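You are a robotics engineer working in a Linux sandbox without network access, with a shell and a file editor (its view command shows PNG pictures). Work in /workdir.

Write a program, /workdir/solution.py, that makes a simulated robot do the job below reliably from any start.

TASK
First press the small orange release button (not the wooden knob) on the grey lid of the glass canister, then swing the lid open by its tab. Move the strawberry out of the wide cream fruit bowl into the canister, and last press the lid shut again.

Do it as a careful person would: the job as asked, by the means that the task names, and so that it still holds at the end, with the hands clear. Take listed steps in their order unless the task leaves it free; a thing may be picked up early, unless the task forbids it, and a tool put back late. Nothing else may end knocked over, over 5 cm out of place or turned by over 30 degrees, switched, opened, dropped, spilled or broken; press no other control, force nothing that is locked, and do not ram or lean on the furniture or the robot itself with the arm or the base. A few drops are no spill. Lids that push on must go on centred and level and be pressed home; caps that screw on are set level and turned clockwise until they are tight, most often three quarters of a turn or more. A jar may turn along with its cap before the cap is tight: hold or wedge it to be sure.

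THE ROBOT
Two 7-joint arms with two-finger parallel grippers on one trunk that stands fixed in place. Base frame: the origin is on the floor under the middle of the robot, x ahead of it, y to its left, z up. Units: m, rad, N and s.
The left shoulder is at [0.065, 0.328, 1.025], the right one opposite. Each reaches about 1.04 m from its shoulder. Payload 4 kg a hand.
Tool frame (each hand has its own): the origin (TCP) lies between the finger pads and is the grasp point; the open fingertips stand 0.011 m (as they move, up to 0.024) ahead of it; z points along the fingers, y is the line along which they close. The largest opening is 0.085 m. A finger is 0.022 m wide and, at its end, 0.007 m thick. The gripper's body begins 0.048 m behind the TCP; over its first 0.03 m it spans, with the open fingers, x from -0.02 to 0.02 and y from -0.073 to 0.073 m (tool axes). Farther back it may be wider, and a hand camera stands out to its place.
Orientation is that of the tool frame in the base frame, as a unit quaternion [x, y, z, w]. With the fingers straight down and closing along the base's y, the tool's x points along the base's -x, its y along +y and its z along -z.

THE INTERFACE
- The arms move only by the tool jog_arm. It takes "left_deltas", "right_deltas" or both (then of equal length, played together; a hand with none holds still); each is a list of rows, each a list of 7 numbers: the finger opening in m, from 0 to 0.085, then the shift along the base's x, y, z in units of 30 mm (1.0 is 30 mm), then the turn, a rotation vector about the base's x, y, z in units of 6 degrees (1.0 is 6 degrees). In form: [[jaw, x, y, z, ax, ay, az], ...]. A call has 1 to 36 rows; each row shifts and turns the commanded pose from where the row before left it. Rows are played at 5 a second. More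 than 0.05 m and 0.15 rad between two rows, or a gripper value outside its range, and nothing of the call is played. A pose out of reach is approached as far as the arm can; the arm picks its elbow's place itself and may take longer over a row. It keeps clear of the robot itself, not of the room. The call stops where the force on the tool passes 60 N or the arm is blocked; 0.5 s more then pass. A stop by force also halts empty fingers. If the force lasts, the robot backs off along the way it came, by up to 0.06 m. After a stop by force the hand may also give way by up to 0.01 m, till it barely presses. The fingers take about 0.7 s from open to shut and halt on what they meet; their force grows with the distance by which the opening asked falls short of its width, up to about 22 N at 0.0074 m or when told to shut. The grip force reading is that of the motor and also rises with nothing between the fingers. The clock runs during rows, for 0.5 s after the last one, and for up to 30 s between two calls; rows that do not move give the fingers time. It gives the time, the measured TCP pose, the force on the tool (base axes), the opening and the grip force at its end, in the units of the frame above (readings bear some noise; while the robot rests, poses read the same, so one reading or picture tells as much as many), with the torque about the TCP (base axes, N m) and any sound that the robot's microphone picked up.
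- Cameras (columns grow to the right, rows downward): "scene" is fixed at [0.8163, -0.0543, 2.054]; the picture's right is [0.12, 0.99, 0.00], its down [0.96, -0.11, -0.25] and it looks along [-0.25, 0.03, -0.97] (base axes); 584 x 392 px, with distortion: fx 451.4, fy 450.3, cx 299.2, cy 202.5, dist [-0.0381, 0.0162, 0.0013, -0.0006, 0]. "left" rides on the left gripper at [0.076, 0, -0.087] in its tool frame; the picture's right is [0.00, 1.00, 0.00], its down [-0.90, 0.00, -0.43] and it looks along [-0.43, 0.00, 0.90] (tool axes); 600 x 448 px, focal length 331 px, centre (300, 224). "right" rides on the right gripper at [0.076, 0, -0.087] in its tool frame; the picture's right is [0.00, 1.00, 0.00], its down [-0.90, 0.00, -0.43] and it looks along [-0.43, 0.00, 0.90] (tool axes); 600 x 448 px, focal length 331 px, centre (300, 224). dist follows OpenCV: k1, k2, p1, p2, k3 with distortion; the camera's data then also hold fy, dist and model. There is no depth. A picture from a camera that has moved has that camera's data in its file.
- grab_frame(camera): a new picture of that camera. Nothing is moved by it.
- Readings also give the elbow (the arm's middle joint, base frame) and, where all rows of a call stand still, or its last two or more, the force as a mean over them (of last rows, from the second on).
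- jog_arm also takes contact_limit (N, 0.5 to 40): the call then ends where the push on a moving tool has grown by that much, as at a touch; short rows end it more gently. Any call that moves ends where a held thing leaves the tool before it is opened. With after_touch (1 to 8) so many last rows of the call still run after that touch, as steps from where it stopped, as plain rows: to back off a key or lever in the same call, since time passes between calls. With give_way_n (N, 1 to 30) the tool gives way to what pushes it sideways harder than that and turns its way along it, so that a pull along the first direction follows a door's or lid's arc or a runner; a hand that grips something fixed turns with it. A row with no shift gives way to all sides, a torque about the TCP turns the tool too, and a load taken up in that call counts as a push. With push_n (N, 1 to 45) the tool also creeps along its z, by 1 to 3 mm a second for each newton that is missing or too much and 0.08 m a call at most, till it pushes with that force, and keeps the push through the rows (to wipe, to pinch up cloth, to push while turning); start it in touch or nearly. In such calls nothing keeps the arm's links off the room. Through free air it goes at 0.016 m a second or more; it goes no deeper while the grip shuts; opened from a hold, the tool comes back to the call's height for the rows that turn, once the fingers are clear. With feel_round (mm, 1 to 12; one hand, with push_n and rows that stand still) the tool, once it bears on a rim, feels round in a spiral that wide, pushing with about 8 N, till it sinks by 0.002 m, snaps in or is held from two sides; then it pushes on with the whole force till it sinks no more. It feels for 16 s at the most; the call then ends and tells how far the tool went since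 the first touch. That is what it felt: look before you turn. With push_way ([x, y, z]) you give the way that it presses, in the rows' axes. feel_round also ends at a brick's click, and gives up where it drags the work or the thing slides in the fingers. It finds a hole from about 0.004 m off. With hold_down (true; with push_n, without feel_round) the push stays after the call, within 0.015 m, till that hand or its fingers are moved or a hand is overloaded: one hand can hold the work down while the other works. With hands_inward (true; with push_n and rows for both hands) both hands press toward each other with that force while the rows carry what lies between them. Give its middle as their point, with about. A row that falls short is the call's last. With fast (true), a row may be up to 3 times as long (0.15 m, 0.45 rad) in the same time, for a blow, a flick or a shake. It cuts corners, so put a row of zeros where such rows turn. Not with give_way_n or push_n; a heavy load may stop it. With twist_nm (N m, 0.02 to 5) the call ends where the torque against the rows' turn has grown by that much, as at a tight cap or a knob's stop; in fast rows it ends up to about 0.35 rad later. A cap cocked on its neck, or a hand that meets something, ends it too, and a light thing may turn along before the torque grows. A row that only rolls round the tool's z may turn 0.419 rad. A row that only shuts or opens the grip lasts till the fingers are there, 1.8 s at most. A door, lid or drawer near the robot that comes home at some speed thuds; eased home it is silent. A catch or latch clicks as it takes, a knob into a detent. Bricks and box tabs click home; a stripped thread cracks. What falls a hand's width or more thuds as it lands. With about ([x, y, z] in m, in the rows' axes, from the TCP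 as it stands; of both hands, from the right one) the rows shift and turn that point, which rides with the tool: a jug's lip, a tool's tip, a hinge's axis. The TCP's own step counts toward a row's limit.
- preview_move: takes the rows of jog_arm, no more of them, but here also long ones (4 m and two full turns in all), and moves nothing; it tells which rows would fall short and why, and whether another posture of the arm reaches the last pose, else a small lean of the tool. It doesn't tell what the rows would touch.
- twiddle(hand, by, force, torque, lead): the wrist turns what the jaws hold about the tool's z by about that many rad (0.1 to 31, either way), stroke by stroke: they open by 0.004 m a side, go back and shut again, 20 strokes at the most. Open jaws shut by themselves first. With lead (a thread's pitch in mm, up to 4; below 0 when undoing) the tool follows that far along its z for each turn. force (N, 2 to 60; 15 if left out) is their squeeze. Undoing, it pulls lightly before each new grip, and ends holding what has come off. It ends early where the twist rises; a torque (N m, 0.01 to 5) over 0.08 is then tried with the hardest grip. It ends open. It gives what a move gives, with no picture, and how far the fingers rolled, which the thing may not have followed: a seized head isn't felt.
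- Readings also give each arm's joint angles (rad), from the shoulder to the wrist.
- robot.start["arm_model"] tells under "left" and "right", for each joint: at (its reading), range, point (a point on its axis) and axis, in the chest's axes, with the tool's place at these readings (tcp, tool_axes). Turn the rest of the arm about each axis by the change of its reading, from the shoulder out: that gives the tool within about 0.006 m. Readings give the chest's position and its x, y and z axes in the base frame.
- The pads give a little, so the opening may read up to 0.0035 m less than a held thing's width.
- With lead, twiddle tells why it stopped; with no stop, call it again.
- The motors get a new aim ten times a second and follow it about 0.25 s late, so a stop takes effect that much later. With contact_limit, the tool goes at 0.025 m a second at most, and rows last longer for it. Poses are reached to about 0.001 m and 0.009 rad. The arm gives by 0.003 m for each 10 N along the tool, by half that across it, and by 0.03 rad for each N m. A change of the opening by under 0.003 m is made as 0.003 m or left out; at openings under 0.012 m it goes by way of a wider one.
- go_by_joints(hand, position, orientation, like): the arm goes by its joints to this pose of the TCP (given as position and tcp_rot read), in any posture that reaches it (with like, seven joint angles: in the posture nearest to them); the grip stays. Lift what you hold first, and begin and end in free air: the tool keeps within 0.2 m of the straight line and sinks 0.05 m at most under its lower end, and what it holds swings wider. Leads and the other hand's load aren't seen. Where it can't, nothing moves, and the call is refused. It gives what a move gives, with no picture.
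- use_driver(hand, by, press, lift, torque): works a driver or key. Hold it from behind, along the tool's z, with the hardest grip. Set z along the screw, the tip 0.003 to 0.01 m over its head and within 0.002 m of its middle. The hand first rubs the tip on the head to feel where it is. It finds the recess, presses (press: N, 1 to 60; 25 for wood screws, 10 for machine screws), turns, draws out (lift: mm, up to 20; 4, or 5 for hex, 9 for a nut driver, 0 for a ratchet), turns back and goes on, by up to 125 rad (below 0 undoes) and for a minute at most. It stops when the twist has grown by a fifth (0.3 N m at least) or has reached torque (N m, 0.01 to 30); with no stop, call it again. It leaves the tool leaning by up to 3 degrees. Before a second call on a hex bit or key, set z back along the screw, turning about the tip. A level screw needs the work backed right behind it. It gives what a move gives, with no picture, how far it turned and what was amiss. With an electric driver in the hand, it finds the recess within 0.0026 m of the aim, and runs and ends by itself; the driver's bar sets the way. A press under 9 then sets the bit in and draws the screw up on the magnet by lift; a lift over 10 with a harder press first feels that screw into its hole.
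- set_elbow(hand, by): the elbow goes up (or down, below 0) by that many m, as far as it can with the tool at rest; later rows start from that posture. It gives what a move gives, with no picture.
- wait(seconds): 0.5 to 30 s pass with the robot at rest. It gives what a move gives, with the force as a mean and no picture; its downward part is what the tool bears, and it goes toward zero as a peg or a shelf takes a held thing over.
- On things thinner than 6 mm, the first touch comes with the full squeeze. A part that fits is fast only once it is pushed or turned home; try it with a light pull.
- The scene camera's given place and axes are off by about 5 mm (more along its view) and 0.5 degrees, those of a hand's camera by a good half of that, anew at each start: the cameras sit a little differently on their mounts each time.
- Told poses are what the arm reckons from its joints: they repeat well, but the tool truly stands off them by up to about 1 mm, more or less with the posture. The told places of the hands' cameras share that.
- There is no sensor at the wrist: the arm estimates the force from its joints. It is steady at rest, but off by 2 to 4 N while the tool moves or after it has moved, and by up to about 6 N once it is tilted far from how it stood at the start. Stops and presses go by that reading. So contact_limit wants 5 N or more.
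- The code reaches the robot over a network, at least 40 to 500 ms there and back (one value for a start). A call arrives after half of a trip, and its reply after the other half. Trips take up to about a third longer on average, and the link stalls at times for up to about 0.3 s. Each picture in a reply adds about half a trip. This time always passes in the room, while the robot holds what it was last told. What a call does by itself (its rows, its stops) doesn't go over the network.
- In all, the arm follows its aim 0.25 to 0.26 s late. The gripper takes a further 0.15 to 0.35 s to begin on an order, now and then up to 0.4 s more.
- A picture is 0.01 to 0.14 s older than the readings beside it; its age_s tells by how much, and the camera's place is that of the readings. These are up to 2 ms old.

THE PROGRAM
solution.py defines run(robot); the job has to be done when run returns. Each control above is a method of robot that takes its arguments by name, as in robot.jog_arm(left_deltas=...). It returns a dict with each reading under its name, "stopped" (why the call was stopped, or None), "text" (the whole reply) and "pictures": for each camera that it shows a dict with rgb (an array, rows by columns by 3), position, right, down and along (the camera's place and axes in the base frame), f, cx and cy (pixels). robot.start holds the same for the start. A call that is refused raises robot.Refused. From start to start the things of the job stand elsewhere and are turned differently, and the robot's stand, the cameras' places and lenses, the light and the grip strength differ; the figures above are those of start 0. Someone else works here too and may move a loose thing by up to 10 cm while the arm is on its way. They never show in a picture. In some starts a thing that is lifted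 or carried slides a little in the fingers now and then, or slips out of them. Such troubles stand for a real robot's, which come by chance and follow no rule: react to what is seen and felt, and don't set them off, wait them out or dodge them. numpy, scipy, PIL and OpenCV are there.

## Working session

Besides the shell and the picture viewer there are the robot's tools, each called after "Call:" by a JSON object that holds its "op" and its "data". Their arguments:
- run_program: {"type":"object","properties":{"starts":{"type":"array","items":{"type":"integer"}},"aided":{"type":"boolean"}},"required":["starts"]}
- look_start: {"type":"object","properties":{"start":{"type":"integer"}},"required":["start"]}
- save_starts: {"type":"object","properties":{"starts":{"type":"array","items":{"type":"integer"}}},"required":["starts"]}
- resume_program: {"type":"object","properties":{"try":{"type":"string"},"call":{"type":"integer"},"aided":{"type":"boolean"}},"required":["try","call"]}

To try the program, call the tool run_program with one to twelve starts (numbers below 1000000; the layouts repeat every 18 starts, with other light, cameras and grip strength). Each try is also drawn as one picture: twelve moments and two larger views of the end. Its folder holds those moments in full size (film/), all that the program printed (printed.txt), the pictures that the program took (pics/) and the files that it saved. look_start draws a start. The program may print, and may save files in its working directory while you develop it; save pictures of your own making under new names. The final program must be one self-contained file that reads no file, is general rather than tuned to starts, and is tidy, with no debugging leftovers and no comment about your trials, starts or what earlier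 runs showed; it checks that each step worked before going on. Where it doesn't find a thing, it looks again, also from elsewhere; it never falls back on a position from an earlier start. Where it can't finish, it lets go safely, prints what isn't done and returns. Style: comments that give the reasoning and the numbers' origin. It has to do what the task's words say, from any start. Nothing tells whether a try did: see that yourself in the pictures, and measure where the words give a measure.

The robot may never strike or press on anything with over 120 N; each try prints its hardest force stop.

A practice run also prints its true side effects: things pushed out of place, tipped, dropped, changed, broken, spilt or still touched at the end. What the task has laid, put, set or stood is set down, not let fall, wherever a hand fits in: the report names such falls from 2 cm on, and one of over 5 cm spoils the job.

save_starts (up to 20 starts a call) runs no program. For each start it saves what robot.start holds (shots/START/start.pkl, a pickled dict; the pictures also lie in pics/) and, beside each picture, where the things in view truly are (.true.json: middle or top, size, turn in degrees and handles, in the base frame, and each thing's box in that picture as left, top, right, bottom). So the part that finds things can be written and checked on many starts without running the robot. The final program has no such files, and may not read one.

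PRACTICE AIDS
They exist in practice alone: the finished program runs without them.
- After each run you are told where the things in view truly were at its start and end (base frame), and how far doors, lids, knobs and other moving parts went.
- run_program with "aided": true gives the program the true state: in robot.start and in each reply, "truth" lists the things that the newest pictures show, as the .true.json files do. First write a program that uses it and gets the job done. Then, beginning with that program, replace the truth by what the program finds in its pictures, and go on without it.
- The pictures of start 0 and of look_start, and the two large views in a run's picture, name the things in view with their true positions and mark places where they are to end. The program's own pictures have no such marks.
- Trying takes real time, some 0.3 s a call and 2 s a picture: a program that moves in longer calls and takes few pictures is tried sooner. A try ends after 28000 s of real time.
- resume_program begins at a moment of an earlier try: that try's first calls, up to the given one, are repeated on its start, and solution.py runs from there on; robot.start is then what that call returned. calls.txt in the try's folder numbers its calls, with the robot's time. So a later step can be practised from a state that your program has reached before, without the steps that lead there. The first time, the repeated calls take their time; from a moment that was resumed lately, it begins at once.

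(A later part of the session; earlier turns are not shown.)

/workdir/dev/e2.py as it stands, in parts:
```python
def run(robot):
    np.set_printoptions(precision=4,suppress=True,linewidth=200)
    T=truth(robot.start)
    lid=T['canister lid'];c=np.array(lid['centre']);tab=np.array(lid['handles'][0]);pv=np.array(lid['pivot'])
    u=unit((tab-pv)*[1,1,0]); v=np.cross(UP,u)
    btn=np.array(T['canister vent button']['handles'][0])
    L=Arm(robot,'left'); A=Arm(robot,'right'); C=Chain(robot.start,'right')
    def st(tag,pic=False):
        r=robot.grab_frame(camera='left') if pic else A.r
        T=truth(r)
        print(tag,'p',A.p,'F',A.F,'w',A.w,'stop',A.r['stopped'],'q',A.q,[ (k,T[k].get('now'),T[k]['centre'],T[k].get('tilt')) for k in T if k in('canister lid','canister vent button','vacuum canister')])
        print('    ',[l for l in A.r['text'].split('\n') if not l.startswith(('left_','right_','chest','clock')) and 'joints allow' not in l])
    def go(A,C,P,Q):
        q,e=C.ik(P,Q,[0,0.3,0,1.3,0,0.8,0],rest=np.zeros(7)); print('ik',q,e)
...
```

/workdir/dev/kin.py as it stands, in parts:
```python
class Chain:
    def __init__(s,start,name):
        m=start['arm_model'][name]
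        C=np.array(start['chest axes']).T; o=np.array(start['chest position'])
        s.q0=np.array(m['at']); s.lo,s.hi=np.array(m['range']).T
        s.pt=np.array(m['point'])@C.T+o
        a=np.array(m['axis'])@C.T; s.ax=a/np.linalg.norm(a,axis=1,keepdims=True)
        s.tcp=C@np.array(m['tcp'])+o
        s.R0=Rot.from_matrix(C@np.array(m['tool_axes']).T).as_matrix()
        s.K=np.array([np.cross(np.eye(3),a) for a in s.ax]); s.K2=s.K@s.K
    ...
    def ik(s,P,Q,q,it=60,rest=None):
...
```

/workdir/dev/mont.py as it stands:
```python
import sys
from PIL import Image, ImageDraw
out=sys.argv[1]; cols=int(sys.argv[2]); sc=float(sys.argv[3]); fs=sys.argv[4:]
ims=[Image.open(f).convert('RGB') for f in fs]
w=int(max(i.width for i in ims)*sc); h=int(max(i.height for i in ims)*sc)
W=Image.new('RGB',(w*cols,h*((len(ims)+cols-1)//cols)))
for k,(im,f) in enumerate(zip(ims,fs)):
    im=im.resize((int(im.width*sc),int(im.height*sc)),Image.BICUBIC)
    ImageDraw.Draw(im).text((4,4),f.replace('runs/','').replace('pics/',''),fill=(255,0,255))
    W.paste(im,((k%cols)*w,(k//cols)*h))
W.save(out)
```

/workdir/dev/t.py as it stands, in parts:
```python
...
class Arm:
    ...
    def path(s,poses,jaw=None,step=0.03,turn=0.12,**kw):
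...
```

```bash
cd /workdir/runs/004_start0; grep -v '^     \[\]' printed.txt | sed "s/canister vent button/btn/; s/canister lid/lid/; s/vacuum canister/can/; s/ q \[[^]]*\]//" | head -42; ls pics | grep png | tr '\n' ' '; cat calls.txt | tr '\n' ';'
```

```text
ik [[-0.5711  0.6497 -0.0035  1.7805 -1.3525  1.6187  2.4455]] [0.]
got [-0.579  0.653 -0.016  1.778 -1.349  1.614  2.447] 9.0
ik [[ 0.3176  0.8055 -0.0014  0.4042 -0.4582  1.5191  0.8081]] [0.]
got [ 0.321  0.813  0.03   0.386 -0.489  1.536  0.812] 18.2
above p [0.7093 0.0701 1.1068] F [0.1 2.2 1.4] w 0.0 stop None [('btn', -0.0, [0.712, 0.076, 1.067], None), ('lid', -0.0, [0.675, 0.092, 1.055], None), ('can', None, [0.675, 0.093, 0.979], 0)]
press 0 p [0.7099 0.07   1.0946] F [-0.3  0.3  3.1] w 0.0 stop None [('btn', 0.0005, [0.712, 0.076, 1.066], None), ('lid', -0.0, [0.675, 0.092, 1.055], None), ('can', None, [0.675, 0.093, 0.979], 0)]
press 1 p [0.7098 0.07   1.0946] F [-0.4  0.4  3. ] w 0.0 stop None [('btn', 0.0005, [0.712, 0.076, 1.066], None), ('lid', -0.0, [0.675, 0.092, 1.055], None), ('can', None, [0.675, 0.093, 0.979], 0)]
press 2 p [0.7098 0.07   1.0946] F [-0.4  0.4  3.1] w 0.0 stop None [('btn', 0.0005, [0.712, 0.076, 1.066], None), ('lid', -0.0, [0.675, 0.092, 1.055], None), ('can', None, [0.675, 0.093, 0.979], 0)]
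press 3 p [0.7101 0.0702 1.0924] F [0.4 0.6 4.7] w 0.0 stop None [('btn', 0.0025, [0.712, 0.076, 1.064], None), ('lid', -0.0, [0.675, 0.092, 1.055], None), ('can', None, [0.675, 0.093, 0.979], 0)]
press 4 p [0.7101 0.0704 1.0924] F [-0.1  1.   4. ] w 0.0 stop None [('btn', 0.0027, [0.712, 0.076, 1.064], None), ('lid', -0.0, [0.675, 0.092, 1.055], None), ('can', None, [0.675, 0.093, 0.979], 0)]
press 5 p [0.7101 0.0704 1.092 ] F [0.6 0.6 4.5] w 0.0 stop None [('btn', 0.003, [0.712, 0.076, 1.064], None), ('lid', -0.0, [0.675, 0.092, 1.055], None), ('can', None, [0.675, 0.093, 0.979], 0)]
press 6 p [0.71   0.0704 1.0919] F [0.4 0.3 7.2] w 0.0 stop None [('btn', 0.003, [0.712, 0.076, 1.064], None), ('lid', -0.0, [0.675, 0.092, 1.055], None), ('can', None, [0.675, 0.093, 0.979], 0)]
press 7 p [0.7099 0.0703 1.0918] F [ 0.2 -0.2 10.1] w 0.0 stop None [('btn', 0.003, [0.712, 0.076, 1.064], None), ('lid', -0.0, [0.675, 0.092, 1.055], None), ('can', None, [0.675, 0.093, 0.979], 0)]
press 8 p [0.7096 0.0702 1.0916] F [-0.4 -0.2 13.1] w 0.0 stop None [('btn', 0.003, [0.712, 0.076, 1.064], None), ('lid', -0.0, [0.675, 0.092, 1.055], None), ('can', None, [0.675, 0.093, 0.979], 0)]
press 9 p [0.7095 0.0702 1.0915] F [-0.7 -0.8 17.6] w 0.0 stop None [('btn', 0.003, [0.712, 0.076, 1.064], None), ('lid', -0.0, [0.675, 0.092, 1.055], None), ('can', None, [0.675, 0.093, 0.979], 0)]
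press 10 p [0.7093 0.0701 1.0914] F [-0.7 -1.4 23.3] w 0.0 stop None [('btn', 0.003, [0.712, 0.076, 1.064], None), ('lid', -0.0, [0.675, 0.092, 1.055], None), ('can', None, [0.675, 0.093, 0.979], 0)]
press 11 p [0.7092 0.07   1.0913] F [-2.6 -1.4 28.4] w 0.0 stop None [('btn', 0.003, [0.712, 0.076, 1.064], None), ('lid', -0.0, [0.675, 0.092, 1.055], None), ('can', None, [0.675, 0.093, 0.979], 0)]
up p [0.7098 0.0702 1.0972] F [0.5 0.6 0.4] w 0.0 stop None [('btn', -0.0, [0.712, 0.076, 1.067], None), ('lid', -0.0, [0.675, 0.092, 1.055], None), ('can', None, [0.675, 0.093, 0.979], 0)]
ik [[ 0.7701  0.416  -0.0041  2.2186 -0.6177 -1.1464 -1.2843]] [0.]
got [ 0.749  0.414 -0.035  2.213 -0.627 -1.143 -1.265] 64.6
pre p [ 0.6151 -0.0008  1.054 ] F [-0.4  2.5  2.3] w 0.0248 stop None [('btn', -0.0, [0.712, 0.076, 1.067], None), ('lid', -0.0, [0.675, 0.092, 1.055], None), ('can', None, [0.675, 0.093, 0.979], 0)]
in p [0.6838 0.0132 1.0554] F [-1.4  1.6  2.1] w 0.0248 stop None [('btn', -0.0, [0.712, 0.076, 1.067], None), ('lid', -0.0, [0.675, 0.092, 1.055], None), ('can', None, [0.675, 0.093, 0.979], 0)]
fork p [0.6835 0.0134 1.0555] F [-1.4  1.7  2.1] w 0.0141 stop None [('btn', -0.0, [0.712, 0.076, 1.067], None), ('lid', -0.0, [0.675, 0.092, 1.055], None), ('can', None, [0.675, 0.093, 0.979], 0)]
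al 1 p [0.6836 0.0142 1.057 ] F [-0.8  3.3  1.9] w 0.0141 stop None [('btn', -0.0, [0.712, 0.076, 1.067], None), ('lid', -0.0, [0.675, 0.092, 1.055], None), ('can', None, [0.675, 0.093, 0.979], 0)]
al 2 p [0.6831 0.0155 1.0589] F [-0.8  2.6  0.9] w 0.0144 stop None [('btn', -0.0, [0.712, 0.077, 1.067], None), ('lid', 0.1, [0.674, 0.093, 1.055], None), ('can', None, [0.674, 0.094, 0.979], 0)]
al 3 p [0.6834 0.0141 1.0632] F [-0.4  2.3 -1.8] w 0.0147 stop None [('btn', -0.0, [0.712, 0.076, 1.07], None), ('lid', 0.1, [0.675, 0.092, 1.057], None), ('can', None, [0.676, 0.09, 0.981], 2)]
al 4 p [0.684  0.0146 1.0659] F [ 1.2  2.8 -0.5] w 0.0147 stop None [('btn', -0.0, [0.712, 0.077, 1.071], None), ('lid', 0.1, [0.675, 0.093, 1.058], None), ('can', None, [0.676, 0.09, 0.982], 3)]
al 5 p [0.6832 0.0153 1.0665] F [-0.3  4.  -1.7] w 0.0147 stop None [('btn', -0.0, [0.712, 0.077, 1.072], None), ('lid', 0.1, [0.674, 0.093, 1.058], None), ('can', None, [0.676, 0.089, 0.982], 4)]
al 6 p [0.6837 0.015  1.0712] F [ 0.   1.7 -0.8] w 0.0147 stop None [('btn', -0.0, [0.712, 0.078, 1.074], None), ('lid', 0.1, [0.675, 0.093, 1.06], None), ('can', None, [0.677, 0.087, 0.984], 5)]
al 8 p [0.6832 0.0162 1.0751] F [-0.1  2.9  0. ] w 0.0147 stop None [('btn', -0.0, [0.711, 0.079, 1.077], None), ('lid', 0.1, [0.674, 0.094, 1.061], None), ('can', None, [0.678, 0.085, 0.986], 8)]
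al 10 p [0.6833 0.0168 1.0801] F [-0.2  2.6 -0.6] w 0.0147 stop None [('btn', -0.0, [0.711, 0.081, 1.079], None), ('lid', 0.1, [0.674, 0.095, 1.063], None), ('can', None, [0.678, 0.084, 0.988], 10)]
al 15 p [0.6823 0.0197 1.0926] F [ 1.   3.1 -0.3] w 0.0147 stop None [('btn', -0.0, [0.711, 0.084, 1.084], None), ('lid', 0.1, [0.675, 0.096, 1.066], None), ('can', None, [0.68, 0.075, 0.993], 17)]
al 20 p [0.6819 0.0227 1.1054] F [0.2 2.5 0.9] w 0.0144 stop None [('btn', -0.0, [0.708, 0.095, 1.087], None), ('lid', 0.0, [0.672, 0.105, 1.066], None), ('can', None, [0.68, 0.076, 0.996], 24)]
al 30 p [0.6804 0.0324 1.1276] F [ 1.2 -0.4  1.8] w 0.0141 stop None [('btn', -0.0, [0.709, 0.019, 1.068], None), ('lid', 0.0, [0.676, 0.043, 1.056], None), ('can', None, [0.676, 0.042, 0.98], 1)]
al 45 p [0.6722 0.0602 1.1567] F [-0.1  1.3  1.5] w 0.0141 stop None [('btn', -0.0, [0.708, 0.014, 1.067], None), ('lid', -0.0, [0.676, 0.039, 1.055], None), ('can', None, [0.676, 0.04, 0.979], 0)]
al 60 p [0.6677 0.0871 1.1797] F [0.8 1.5 3.5] w 0.0141 stop None [('btn', -0.0, [0.708, 0.014, 1.067], None), ('lid', -0.0, [0.676, 0.039, 1.055], None), ('can', None, [0.676, 0.04, 0.979], 0)]
al 75 p [0.6602 0.1214 1.1944] F [0.5 2.1 1.1] w 0.0141 stop None [('btn', -0.0, [0.708, 0.014, 1.067], None), ('lid', -0.0, [0.676, 0.039, 1.055], None), ('can', None, [0.676, 0.04, 0.979], 0)]
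al 90 p [0.6516 0.158  1.1978] F [0.4 2.2 2.5] w 0.0141 stop None [('btn', -0.0, [0.708, 0.014, 1.067], None), ('lid', -0.0, [0.676, 0.039, 1.055], None), ('can', None, [0.676, 0.04, 0.979], 0)]
al 95 p [0.6495 0.1697 1.1984] F [0.4 2.4 2.8] w 0.0141 stop None [('btn', -0.0, [0.708, 0.014, 1.067], None), ('lid', -0.0, [0.676, 0.039, 1.055], None), ('can', None, [0.676, 0.04, 0.979], 0)]
released p [0.6491 0.17   1.1982] F [0.1 2.2 2.4] w 0.04 stop None [('btn', -0.0, [0.708, 0.014, 1.067], None), ('lid', -0.0, [0.676, 0.039, 1.055], None), ('can', None, [0.676, 0.04, 0.979], 0)]
out p [0.5802 0.1557 1.1983] F [1.4 2.3 3.3] w 0.04 stop None [('btn', -0.0, [0.708, 0.014, 1.067], None), ('lid', -0.0, [0.676, 0.039, 1.055], None), ('can', None, [0.676, 0.04, 0.979], 0)]
000_left.png 000_right.png 000_scene.png 009_left.png 010_right.png 014_left.png 022_left.png 030_left.png 038_left.png 045_left.png 052_left.png 053_right.png 056_left.png 057_right.png 059_left.png 061_left.png 064_left.png 066_left.png 068_left.png 070_left.png 073_left.png 075_left.png 077_left.png 079_left.png 082_left.png 084_left.png 086_left.png 089_left.png 091_left.png 093_left.png 096_left.png 098_left.png 100_left.png 101_right.png 1 1.5 s jog_arm;2 9.0 s go_by_joints;3 10.8 s jog_arm;4 12.4 s jog_arm;5 18.2 s go_by_joints;6 19.6 s jog_arm;7 19.8 s grab_frame;8 20.2 s grab_frame;9 22.1 s jog_arm;10 23.4 s wait;11 23.6 s grab_frame;12 24.8 s jog_arm;13 26.1 s wait;14 27.0 s jog_arm;15 28.3 s wait;16 29.3 s jog_arm;17 30.6 s wait;18 30.9 s grab_frame;19 31.9 s jog_arm;20 33.2 s wait;21 34.3 s jog_arm;22 35.5 s wait;23 36.5 s jog_arm;24 37.8 s wait;25 38.1 s grab_frame;26 39.2 s jog_arm;27 40.5 s wait;28 41.4 s jog_arm;29 42.7 s wait;30 43.7 s jog_arm;31 45.0 s wait;32 45.2 s grab_frame;33 46.4 s jog_arm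;34 47.6 s wait;35 48.6 s jog_arm;36 49.9 s wait;37 51.8 s jog_arm;38 52.1 s grab_frame;39 53.8 s jog_arm;40 55.2 s jog_arm;41 64.6 s go_by_joints;42 66.2 s jog_arm;43 66.5 s grab_frame;44 66.9 s grab_frame;45 70.6 s jog_arm;46 70.9 s grab_frame;47 71.3 s grab_frame;48 72.8 s jog_arm;49 73.1 s grab_frame;50 74.2 s jog_arm;51 74.5 s grab_frame;52 75.6 s jog_arm;53 75.9 s grab_frame;54 77.0 s jog_arm;55 77.3 s grab_frame;56 78.5 s jog_arm;57 78.8 s grab_frame;58 79.9 s jog_arm;59 80.2 s grab_frame;60 81.3 s jog_arm;61 81.5 s grab_frame;62 82.7 s jog_arm;63 83.0 s grab_frame;64 84.2 s jog_arm;65 84.5 s grab_frame;66 85.6 s jog_arm;67 85.9 s grab_frame;68 87.0 s jog_arm;69 87.3 s grab_frame;70 88.6 s jog_arm;71 88.9 s grab_frame;72 90.5 s jog_arm;73 90.7 s grab_frame;74 92.3 s jog_arm;75 92.5 s grab_frame;76 94.2 s jog_arm;77 94.5 s grab_frame;78 96.0 s jog_arm;79 96.3 s grab_frame;80 97.4 s jog_arm;81 97.7 s grab_frame;82 99.2 s jog_arm;83 99.5 s grab_frame;84 101.0 s jog_arm;85 101.3 s grab_frame;86 101.7 s grab_frame;
```

```bash
cd /workdir; python3 dev/mont.py dev/z.png 3 1.0 runs/004_start0/pics/{009_left,010_right,038_left,045_left,053_right,057_right,059_left,070_left,079_left}.png
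```

```text
(no output)
```

View /workdir/dev/z.png

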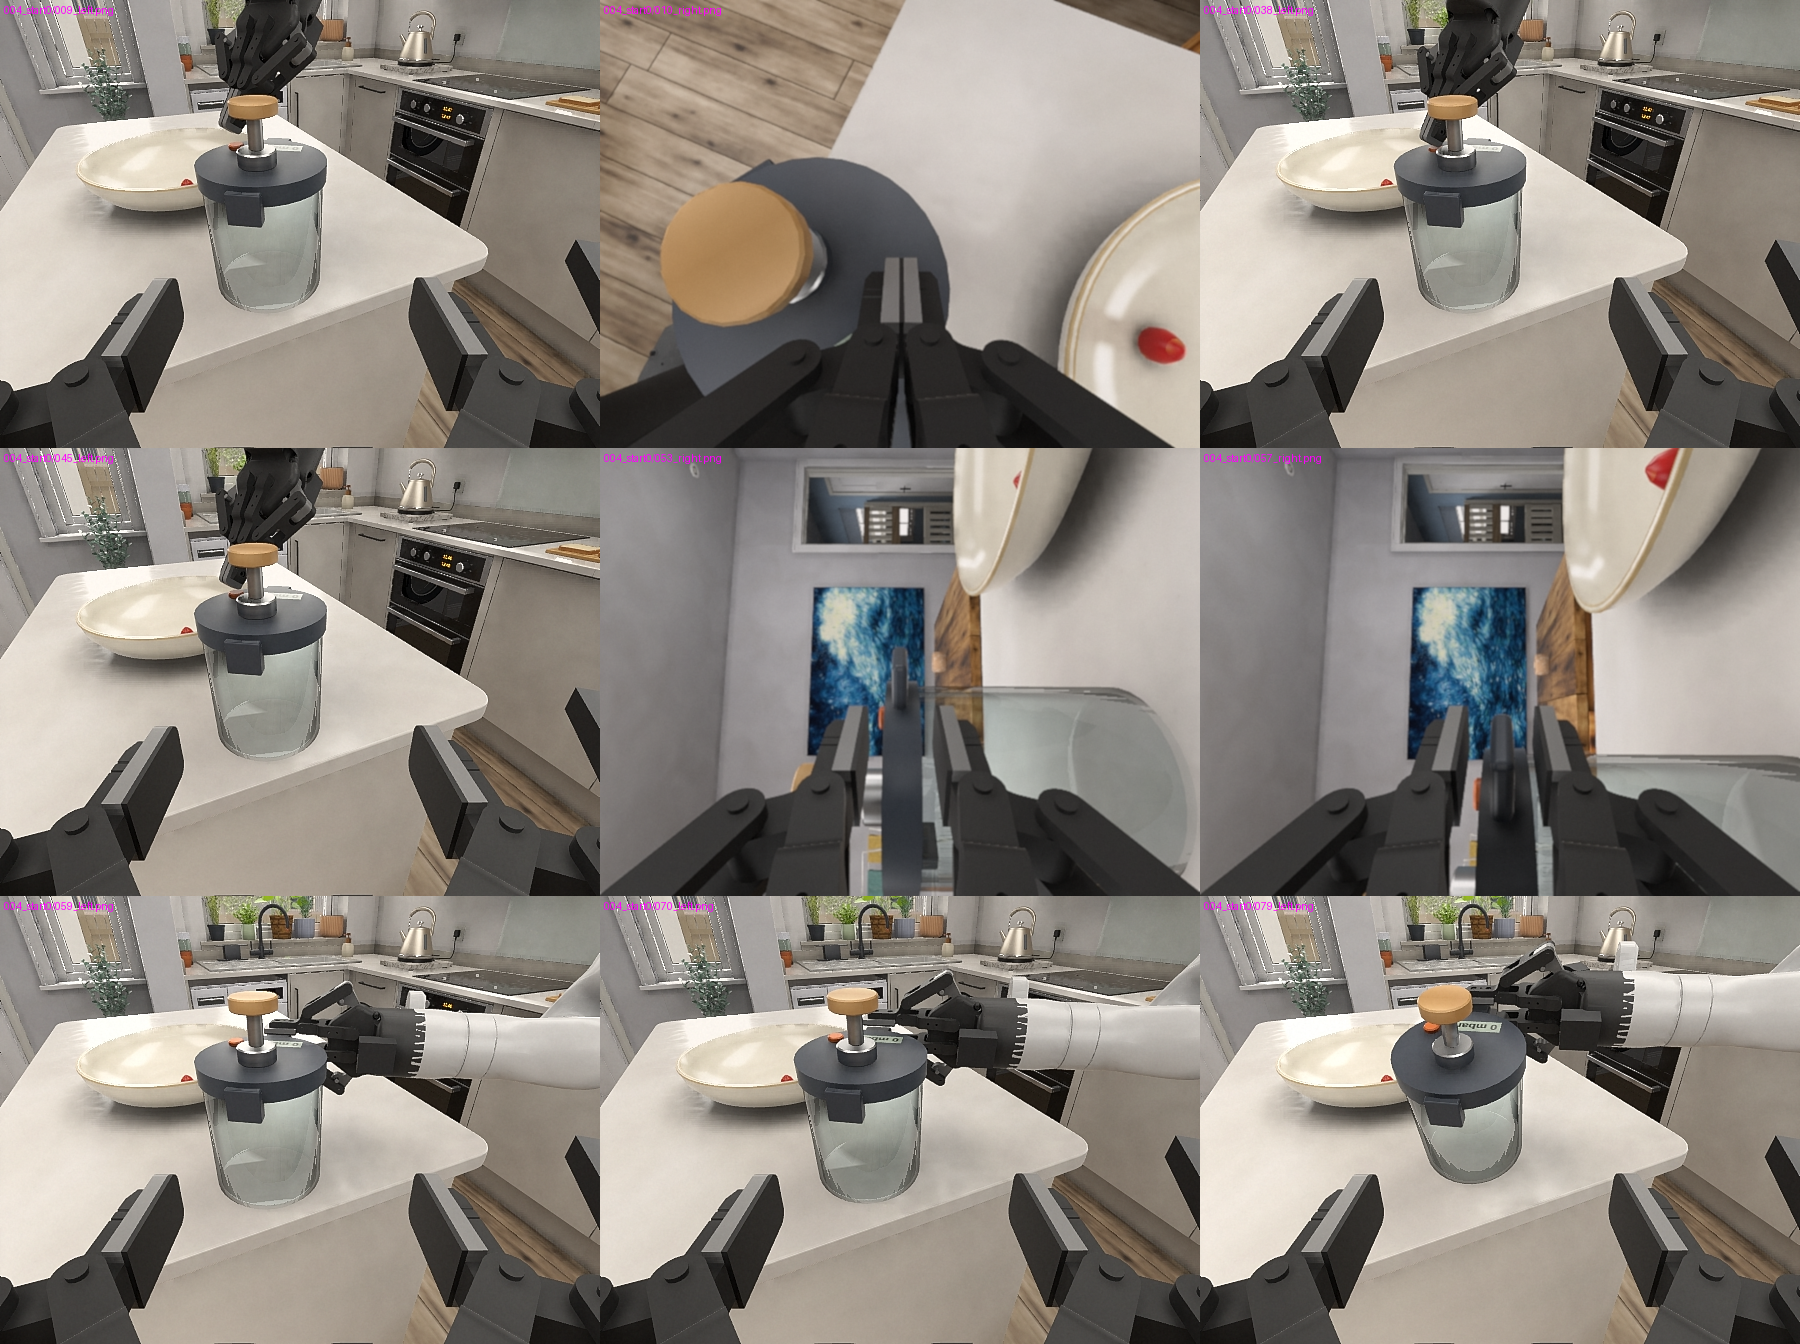

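```bash
cd /workdir; cat > dev/ov.py <<'E'
import json,sys,numpy as np,cv2
def load(f):
    c=json.load(open(f.replace('.png','.json'))); c['rgb']=cv2.imread(f)[...,::-1].copy()
    for k in('position','right','down','along'): c[k]=np.array(c[k])
    return c
def proj(c,P):
    d=np.asarray(P)-c['position']; z=d@c['along']
    return np.stack([c['cx']+c['f']*(d@c['right'])/z,c['cy']+c['f']*(d@c['down'])/z],-1)
def crop(f,x0,y0,x1,y1,s,grid=10):
    im=cv2.resize(cv2.imread(f)[y0:y1,x0:x1],None,fx=s,fy=s,interpolation=cv2.INTER_CUBIC)
    im=np.clip(255*(im/255.)**0.7,0,255).astype(np.uint8)
    for x in range((x0+grid-1)//grid*grid,x1,grid):
        X=int((x-x0+0.5)*s); cv2.line(im,(X,0),(X,8),(255,0,255)); 
        if x%20==0: cv2.putText(im,str(x),(X-10,20),0,0.4,(255,0,255))
    for y in range((y0+grid-1)//grid*grid,y1,grid):
        Y=int((y-y0+0.5)*s); cv2.line(im,(0,Y),(8,Y),(255,0,255))
        if y%20==0: cv2.putText(im,str(y),(10,Y+4),0,0.4,(255,0,255))
    return im
E
python3 - <<'E'
import sys; sys.path.insert(0,'dev')
from ov import *
a=crop('runs/002_start0/pics/013_left.png',200,95,410,265,4)
b=crop('runs/002_start0/pics/010_left.png',200,55,410,225,4)
c=crop('runs/004_start0/pics/009_left.png',160,80,370,250,4)
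d=crop('runs/004_start0/pics/053_right.png',190,180,400,350,4)
cv2.imwrite('dev/z.png',np.vstack([np.hstack([a,b]),np.hstack([c,d])]))
E
```

```text
(no output)
```

View /workdir/dev/z.png

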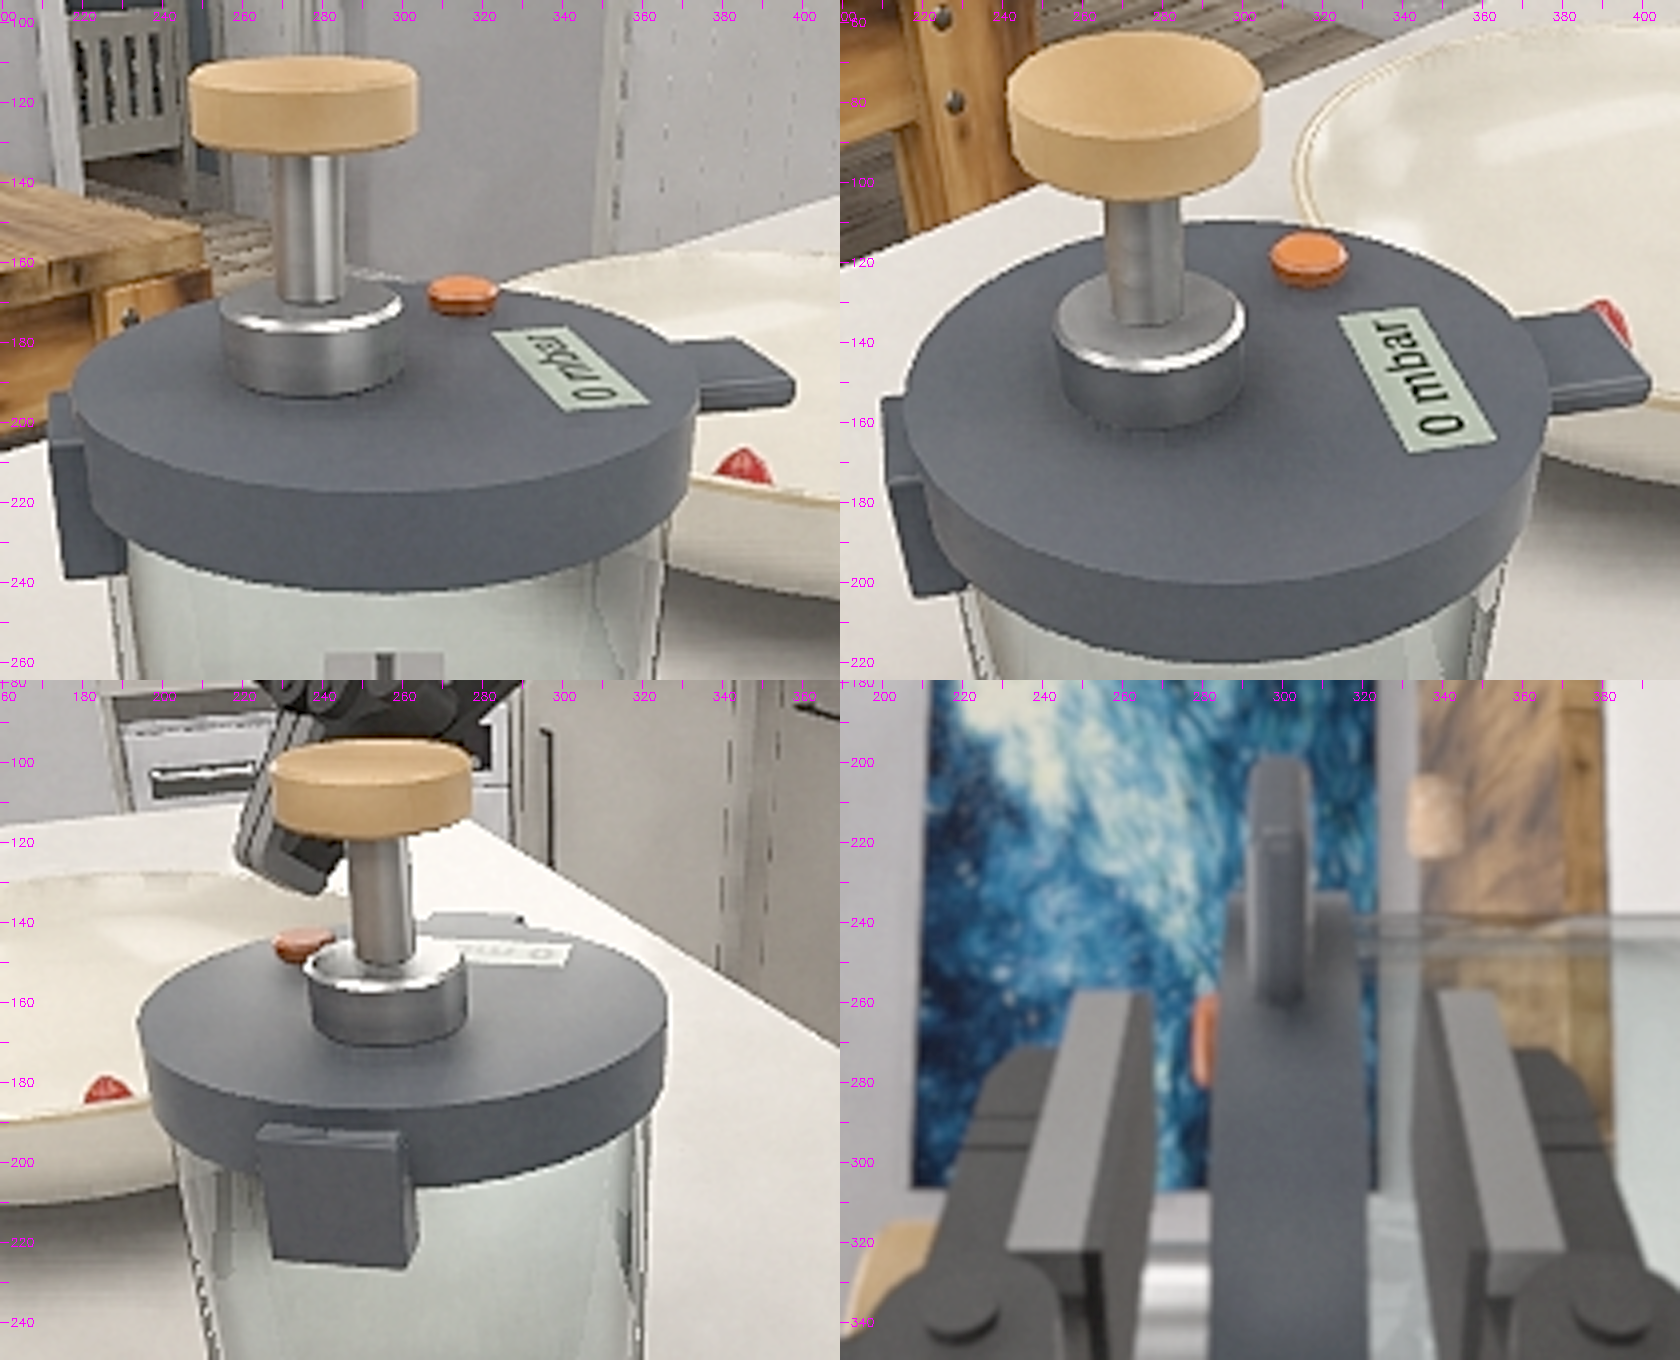

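```bash
cd /workdir; cat > dev/wire.py <<'E'
import sys; sys.path.insert(0,'dev')
from ov import *
def circ(u,v,z,r): a=np.linspace(0,2*np.pi,60); return np.stack([u+r*np.cos(a),v+r*np.sin(a),z+0*a],1)
def box(lo,hi):
    out=[]
    for ax in range(3):
        o=[i for i in range(3) if i!=ax]
        for a in (lo,hi):
            for b in (lo,hi):
                p=np.zeros((2,3)); p[:,ax]=lo[ax],hi[ax]; p[:,o[0]]=a[o[0]]; p[:,o[1]]=b[o[1]]; out.append(p)
    return out
# z relative to the lid's middle (1.055)
M=[circ(0,0,0.009,0.062),circ(0,0,-0.009,0.062),circ(-0.016,0,0.066,0.021),circ(-0.016,0,0.054,0.021),circ(0.024,0.033,0.014,0.008),circ(0,0,-0.141,0.059)]
M+=box((0.06,-0.015,-0.004),(0.086,0.015,0.004))+box((-0.069,-0.015,-0.028),(-0.059,0.015,0.002))+box((0.024,-0.028,0.0095),(0.044,0.020,0.0095))
def draw(f,x0,y0,x1,y1,s,c,u,M=M):
    im=crop(f,x0,y0,x1,y1,s); cam=load(f); v=np.array([-u[1],u[0],0]); B=np.array([u,v,[0,0,1]])
    for m in M:
        p=(proj(cam,c+m@B)-[x0,y0])*s
        cv2.polylines(im,[np.round(p*16).astype(np.int32)],False,(0,255,0),1,cv2.LINE_AA,4)
    return im
if __name__=='__main__':
    c=np.array([0.675,0.0925,1.055]); a=np.radians(-77.5); u=np.array([np.cos(a),np.sin(a),0])
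    a=draw('runs/002_start0/pics/013_left.png',200,95,410,265,4,c,u)
    b=draw('runs/002_start0/pics/010_left.png',200,55,410,225,4,c,u)
    cc=draw('runs/004_start0/pics/009_left.png',160,80,370,250,4,c,u)
    d=draw('runs/004_start0/pics/053_right.png',190,180,400,350,4,c,u)
    cv2.imwrite('dev/z.png',np.vstack([np.hstack([a,b]),np.hstack([cc,d])]))
E
python3 dev/wire.py
```

```text
(no output)
```

View /workdir/dev/z.png

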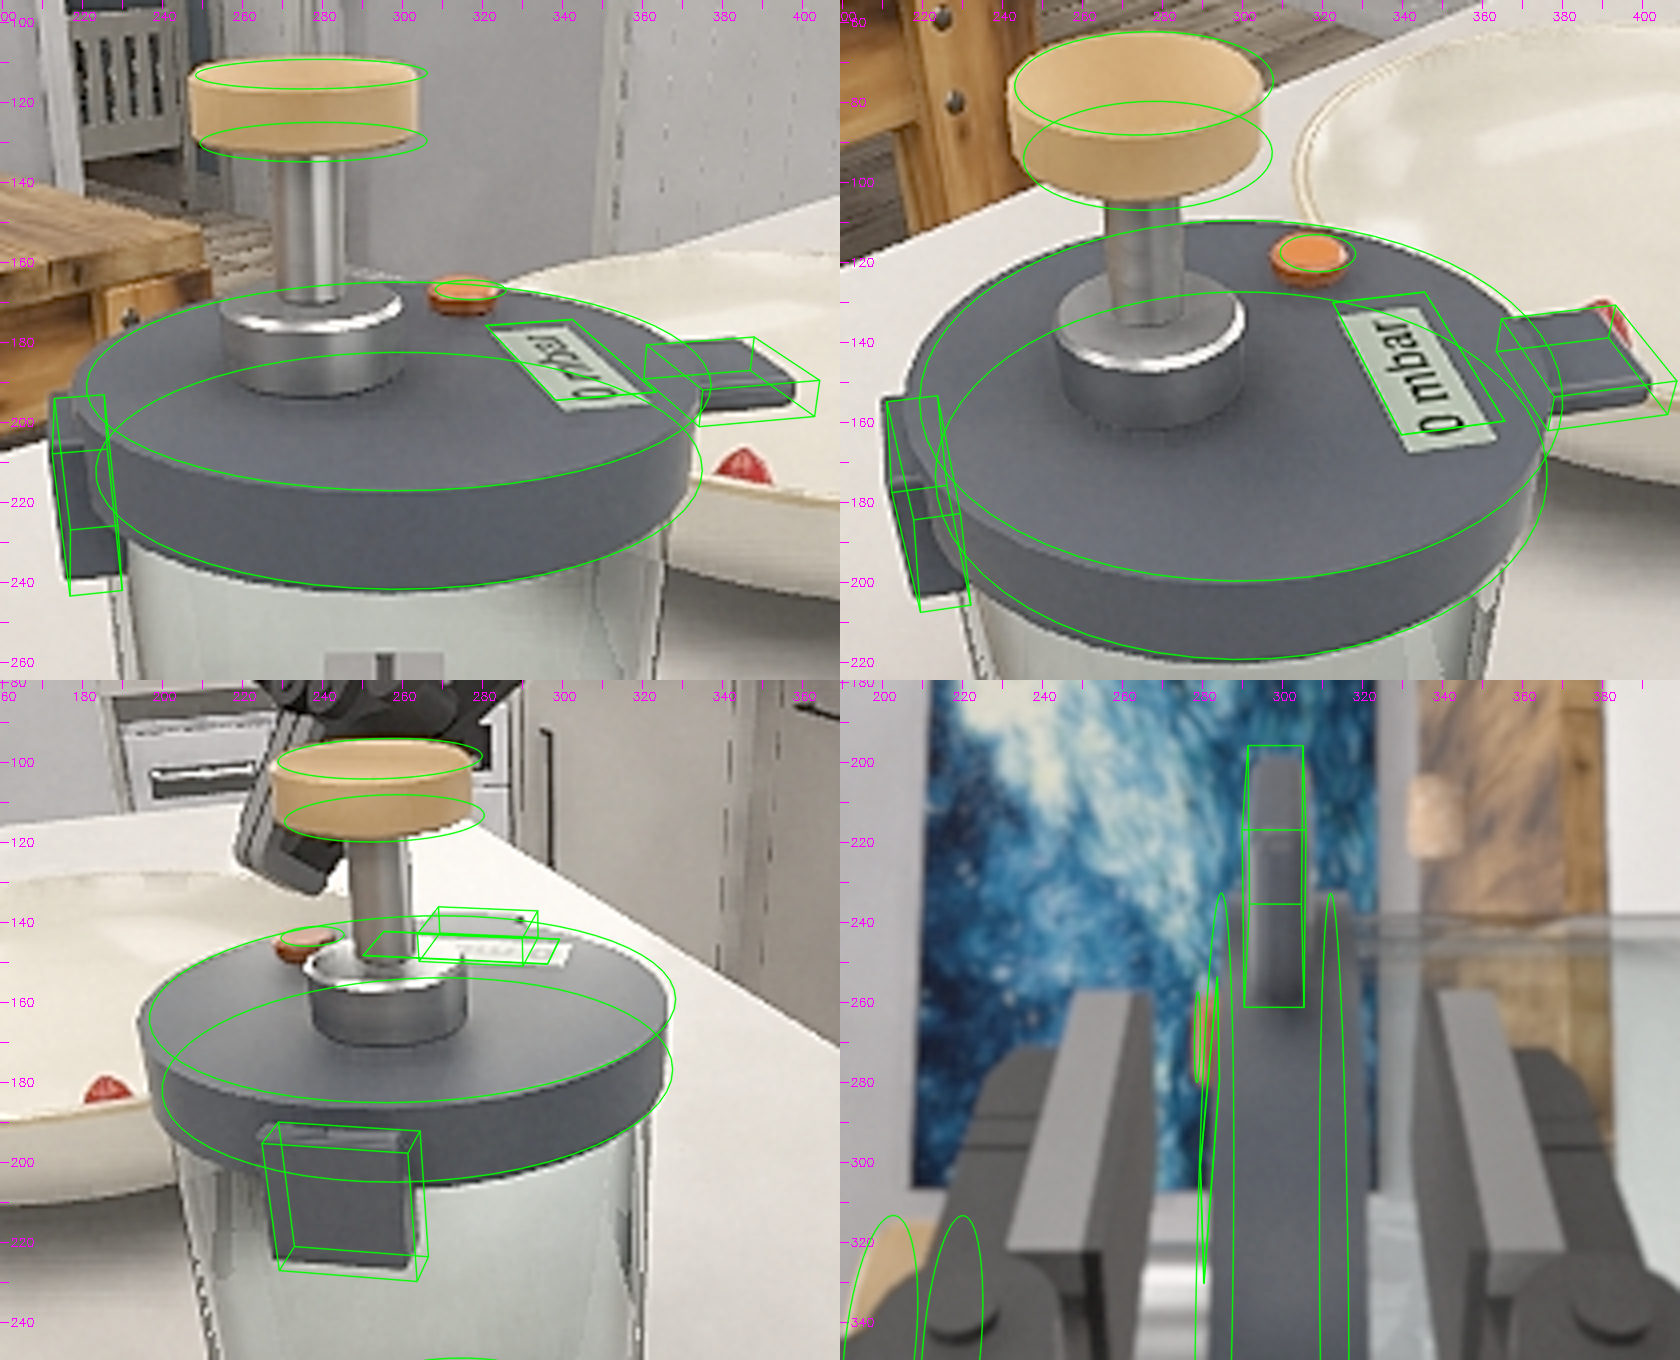

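```bash
cd /workdir; cat > dev/lib.py <<'E'
import numpy as np, pickle
from scipy.spatial.transform import Rotation as Rot
np.set_printoptions(precision=4,suppress=True,linewidth=200)
def unit(v):
    v=np.asarray(v,float); return v/np.linalg.norm(v)
def frame(z,y):
    z=unit(z); y=np.asarray(y,float); y=unit(y-z*(y@z)); return np.column_stack([np.cross(y,z),y,z])
UP=np.array([0,0,1.0])
class Arm:
    def __init__(s,robot,name):
        s.robot=robot; s.name=name; s.C=Chain(START,name); s.take(robot.start if name+'_position' in robot.start else robot.wait(seconds=0.5)); s.jaw=min(0.085,s.w); s.cp,s.cR=s.p,s.R
    def take(s,r):
        s.r=r
        s.p=np.array(r[s.name+'_position']); s.R=Rot.from_quat(r[s.name+'_tcp_rot']).as_matrix()
        s.F=np.array(r[s.name+'_wrist_force']); s.w=r[s.name+'_gripper_width']; s.q=np.array(r[s.name+'_joint angles'])
        return r
    def path(s,poses,jaw=None,step=0.03,turn=0.12,**kw):
        if jaw is not None: s.jaw=jaw
        rows=[]; p,R=s.cp,s.cR
        for P,Q in poses:
            Q=R if Q is None else Q
            d=np.asarray(P)-p; w=Rot.from_matrix(Q@R.T).as_rotvec()
            n=max(1,int(np.ceil(max(np.linalg.norm(d)/step,np.linalg.norm(w)/turn))))
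            rows+=[[s.jaw,*(d/n/0.03),*(np.degrees(w)/n/6)]]*n
            p,R=np.asarray(P),Q
        s.cp,s.cR=p,R
        for i in range(0,len(rows),36):
            r=s.take(s.robot.jog_arm(**{s.name+'_deltas':[list(map(float,x)) for x in rows[i:i+36]]},**kw))
            if r['stopped'] or 'push_n' in kw: print('STOPPED',r['stopped']); s.cp,s.cR=s.p,s.R; break
        return r
    def move(s,P,Q=None,**kw): return s.path([(P,Q)],**kw)
    def joints(s,P,Q,like=None):
        if like is None:
            q,e=s.C.ik(P,Q,[0,0.3,0,1.3,0,0.8,0],rest=np.zeros(7)); like=q[0]; print('ik',q,e)
        s.cp,s.cR=np.array(P),Q
        return s.take(s.robot.go_by_joints(hand=s.name,position=list(map(float,P)),orientation=list(map(float,Rot.from_matrix(Q).as_quat())),like=list(map(float,like))))
    def grip(s,jaw,n=1):
        s.jaw=jaw
        return s.take(s.robot.jog_arm(**{s.name+'_deltas':[[jaw,0,0,0,0,0,0]]*n}))
def truth(r): return {t['name']:t for t in r['truth']}
def notes(r): return [l for l in r['text'].split('\n') if not l.startswith(('left_','right_','chest','clock')) and 'joints allow' not in l]
def state(robot,cam='scene'):
    T=truth(robot.grab_frame(camera=cam))
    return [(k.split()[-1],T[k].get('now'),T[k]['centre'],T[k].get('tilt')) for k in T if k in('canister lid','vacuum canister','hulled strawberry')]
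E
python3 - <<'E'
import pickle
d=pickle.load(open('/workdir/shots/0/start.pkl','rb'))
open('/workdir/dev/start.py','w').write('START='+repr({k:d[k] for k in('arm_model','chest axes','chest position')})+'\n')
E
cat > dev/e3.py <<'E'
def run(robot):
    c=np.array([0.675,0.0925,1.055]); a=np.radians(-77.5); u=np.array([np.cos(a),np.sin(a),0]); v=np.cross(UP,u); pv=c-0.067*u-0.002*UP
    L=Arm(robot,'left'); A=Arm(robot,'right')
    def st(tag,pic=True):
        r=A.r
        print(tag,'p',A.p,'cmd',A.cp,'F',A.F,'w',A.w,'LF',r['left_wrist_force'],r['left_position'],notes(r),state(robot) if pic else '')
    L.grip(0); L.move(L.cp+UP*0.1)
    d=unit([0.6,-0.8,0]); th=np.radians(42); z=d*np.sin(th)-UP*np.cos(th)
    Q=frame(z,np.cross(z,UP)); edge=np.array([-0.011,0,0.024])
    P=c-0.054*u+0.009*UP-Q@edge
    L.joints(P+UP*0.04-d*0.04,Q); L.move(P+UP*0.006); print(L.p,L.F)
    r=L.move(L.cp,push_n=25,push_way=[0,0,-1],hold_down=True); print(L.p,L.F,notes(r),state(robot))
    robot.grab_frame(camera='left')
    A.take(robot.wait(seconds=0.5)); st('0')
    G,Q=A.cp,A.cR
    for al in [1.5,2,2.5,3,3.5,4,5,6,7,8,10,12]:
        M=Rot.from_rotvec(-v*np.radians(al)).as_matrix()
        A.move(pv+M@(G-pv),M@Q); st(f'al {al}')
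        if np.linalg.norm(A.F)>30: break
    robot.grab_frame(camera='right'); robot.grab_frame(camera='left')
E
cat dev/lib.py dev/kin.py dev/start.py dev/e3.py > solution.py
```

```text
(no output)
```

Call:
{"op": "resume_program", "data": {"try": "004_start0", "call": 48, "aided": true}}

```text
start 0: the program ran to its end; ended at 104 s after 35 calls; force stops 0; side effects: canister lid is still touched; picture: runs/005_start0/film.png
truly, at the start (base frame, m): canister vent button middle [0.712, 0.076, 1.067], slid to -0.0 (shut 0.0, open 0.003); canister lid middle [0.675, 0.092, 1.055], turned to -0.0 degrees (shut 0.0, open 100.0); hulled strawberry middle [0.893, -0.045, 0.936], turned -135.0 degrees; vacuum canister middle [0.675, 0.093, 0.979], turned 12.0 degrees; canister pump middle [0.671, 0.108, 1.115], slid to -0.0 (shut 0.0, open 0.028)
truly, at the end (base frame, m): canister vent button middle [0.712, 0.08, 1.083], slid to -0.0 (shut 0.0, open 0.003); canister lid middle [0.675, 0.094, 1.067], turned to 10.7 degrees (shut 0.0, open 100.0); hulled strawberry middle [0.893, -0.045, 0.936], turned -135.0 degrees; vacuum canister middle [0.675, 0.093, 0.979], turned 13.0 degrees; canister pump middle [0.669, 0.12, 1.124], slid to -0.0 (shut 0.0, open 0.028); stoneware fruit bowl middle [0.936, -0.087, 0.948], turned -135.0 degrees
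truly, parts that move: canister vent button slides from 0 (shut) to 3 (open) mm: -0 at the start, -0 to 3 on the way, -0 at the end; canister lid turns from 0 (shut) to 100 (open) degrees: -0 at the start, -0 to 10.9 on the way, 10.7 at the end; canister pump slides from 0 (shut) to 28 (open) mm: -0 at the start, -0 to -0 on the way, -0 at the end
36], 0), ('canister', None, [0.675, 0.094, 0.979], 0)]
al 3 p [0.6827 0.015  1.0624] cmd [0.6835 0.0139 1.0631] F [0.2 2.1 2.7] w 0.0141 LF [-2.3, 2.2, 17.1] [0.6583, 0.152, 1.0885] [] [('lid', 2.2, [0.675, 0.092, 1.058], None), ('strawberry', None, [0.893, -0.045, 0.936], 0), ('canister', None, [0.675, 0.093, 0.979], 0)]
al 3.5 p [0.6828 0.0142 1.0638] cmd [0.6835 0.014  1.0644] F [0.5 0.9 2. ] w 0.0141 LF [-2.2, 2.2, 17.2] [0.6583, 0.152, 1.0885] [] [('lid', 2.3, [0.675, 0.092, 1.058], None), ('strawberry', None, [0.893, -0.045, 0.936], 0), ('canister', None, [0.675, 0.093, 0.979], 0)]
al 4 p [0.6832 0.0141 1.0647] cmd [0.6835 0.0141 1.0657] F [0.6 3.  1.9] w 0.0144 LF [-2.5, 2.3, 17.3] [0.6583, 0.152, 1.0886] [] [('lid', 2.6, [0.675, 0.092, 1.058], None), ('strawberry', None, [0.893, -0.045, 0.936], 0), ('canister', None, [0.675, 0.093, 0.979], 0)]
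al 5 p [0.6831 0.0144 1.0676] cmd [0.6834 0.0144 1.0682] F [-0.1  2.8  0.2] w 0.0144 LF [-2.4, 2.5, 17.4] [0.6583, 0.1522, 1.0888] [] [('lid', 3.7, [0.675, 0.092, 1.059], None), ('strawberry', None, [0.893, -0.045, 0.936], 0), ('canister', None, [0.675, 0.093, 0.979], 0)]
al 6 p [0.6833 0.0143 1.07  ] cmd [0.6834 0.0146 1.0707] F [ 0.4  1.7 -0.4] w 0.0144 LF [-2.7, 2.7, 17.8] [0.6582, 0.1524, 1.089] [] [('lid', 4.5, [0.675, 0.093, 1.06], None), ('strawberry', None, [0.893, -0.045, 0.936], 0), ('canister', None, [0.675, 0.093, 0.979], 0)]
al 7 p [0.6828 0.0152 1.0727] cmd [0.6833 0.015  1.0733] F [ 0.4  1.8 -0.9] w 0.0144 LF [-2.9, 3.1, 18.0] [0.6584, 0.1526, 1.0892] [] [('lid', 5.7, [0.675, 0.093, 1.062], None), ('strawberry', None, [0.893, -0.045, 0.936], 0), ('canister', None, [0.675, 0.093, 0.979], 0)]
al 8 p [0.683  0.0153 1.0753] cmd [0.6832 0.0153 1.0758] F [-0.6  2.3 -0.1] w 0.0144 LF [-2.8, 3.1, 18.2] [0.6583, 0.1528, 1.0895] [] [('lid', 6.8, [0.675, 0.093, 1.063], None), ('strawberry', None, [0.893, -0.045, 0.936], 0), ('canister', None, [0.675, 0.093, 0.979], 0)]
al 10 p [0.6826 0.0159 1.0808] cmd [0.683  0.0162 1.0808] F [-0.2  1.4 -0.3] w 0.0144 LF [-3.6, 3.2, 19.3] [0.6583, 0.1533, 1.0899] [] [('lid', 8.9, [0.675, 0.093, 1.065], None), ('strawberry', None, [0.893, -0.045, 0.936], 0), ('canister', None, [0.675, 0.093, 0.979], 0)]
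al 12 p [0.6825 0.0171 1.0856] cmd [0.6828 0.0172 1.0858] F [0.2 1.5 0.4] w 0.0144 LF [-4.1, 4.3, 19.4] [0.6582, 0.1537, 1.0903] [] [('lid', 10.8, [0.675, 0.094, 1.068], None), ('strawberry', None, [0.893, -0.045, 0.936], 0), ('canister', None, [0.675, 0.093, 0.979], 0)]
```

```bash
cd /workdir; head -9 runs/005_start0/printed.txt | cut -c1-420; ls runs/005_start0/pics | grep png | tr '\n' ' '
```

```text
ik [[-0.0464  0.3449 -0.0015  1.4234 -0.7007  1.0293  1.2387]] [0.]
[0.6588 0.1511 1.0952] [0.9 1.5 1.7]
STOPPED None
[0.6585 0.1517 1.089 ] [ 2.1  4.  -0.6] [] [('lid', -0.0, [0.675, 0.092, 1.055], None), ('strawberry', None, [0.893, -0.045, 0.936], 0), ('canister', None, [0.675, 0.093, 0.979], 0)]
0 p [0.6831 0.0135 1.0558] cmd [0.6836 0.0136 1.0555] F [0.5 2.8 2.2] w 0.0141 LF [-1.3, 3.4, 16.7] [0.6583, 0.1518, 1.0881] [] [('lid', -0.0, [0.675, 0.092, 1.055], None), ('strawberry', None, [0.893, -0.045, 0.936], 0), ('canister', None, [0.675, 0.093, 0.979], 0)]
al 1.5 p [0.6827 0.0132 1.0583] cmd [0.6836 0.0137 1.0593] F [1.6 0.6 0. ] w 0.0144 LF [-1.4, 3.4, 16.9] [0.6583, 0.1518, 1.0881] [] [('lid', 0.0, [0.675, 0.092, 1.055], None), ('strawberry', None, [0.893, -0.045, 0.936], 0), ('canister', None, [0.675, 0.093, 0.979], 0)]
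al 2 p [0.683  0.014  1.0594] cmd [0.6836 0.0138 1.0606] F [ 1.6  2.1 -2.7] w 0.0147 LF [-2.2, 3.6, 16.3] [0.6584, 0.1523, 1.0881] [] [('lid', 0.1, [0.675, 0.093, 1.055], None), ('strawberry', None, [0.893, -0.045, 0.936], 0), ('canister', None, [0.675, 0.094, 0.979], 0)]
al 2.5 p [0.683  0.0145 1.0603] cmd [0.6835 0.0138 1.0619] F [-1.3  3.1 -4.1] w 0.0152 LF [-2.3, 3.1, 16.7] [0.6587, 0.153, 1.0883] [] [('lid', 0.1, [0.675, 0.094, 1.056], None), ('strawberry', None, [0.893, -0.045, 0.936], 0), ('canister', None, [0.675, 0.094, 0.979], 0)]
al 3 p [0.6827 0.015  1.0624] cmd [0.6835 0.0139 1.0631] F [0.2 2.1 2.7] w 0.0141 LF [-2.3, 2.2, 17.1] [0.6583, 0.152, 1.0885] [] [('lid', 2.2, [0.675, 0.092, 1.058], None), ('strawberry', None, [0.893, -0.045, 0.936], 0), ('canister', None, [0.675, 0.093, 0.979], 0)]
067_scene.png 068_left.png 070_scene.png 072_scene.png 074_scene.png 076_scene.png 078_scene.png 080_scene.png 082_scene.png 084_scene.png 086_scene.png 088_scene.png 090_scene.png 092_scene.png 094_scene.png 095_right.png 096_left.png 
```

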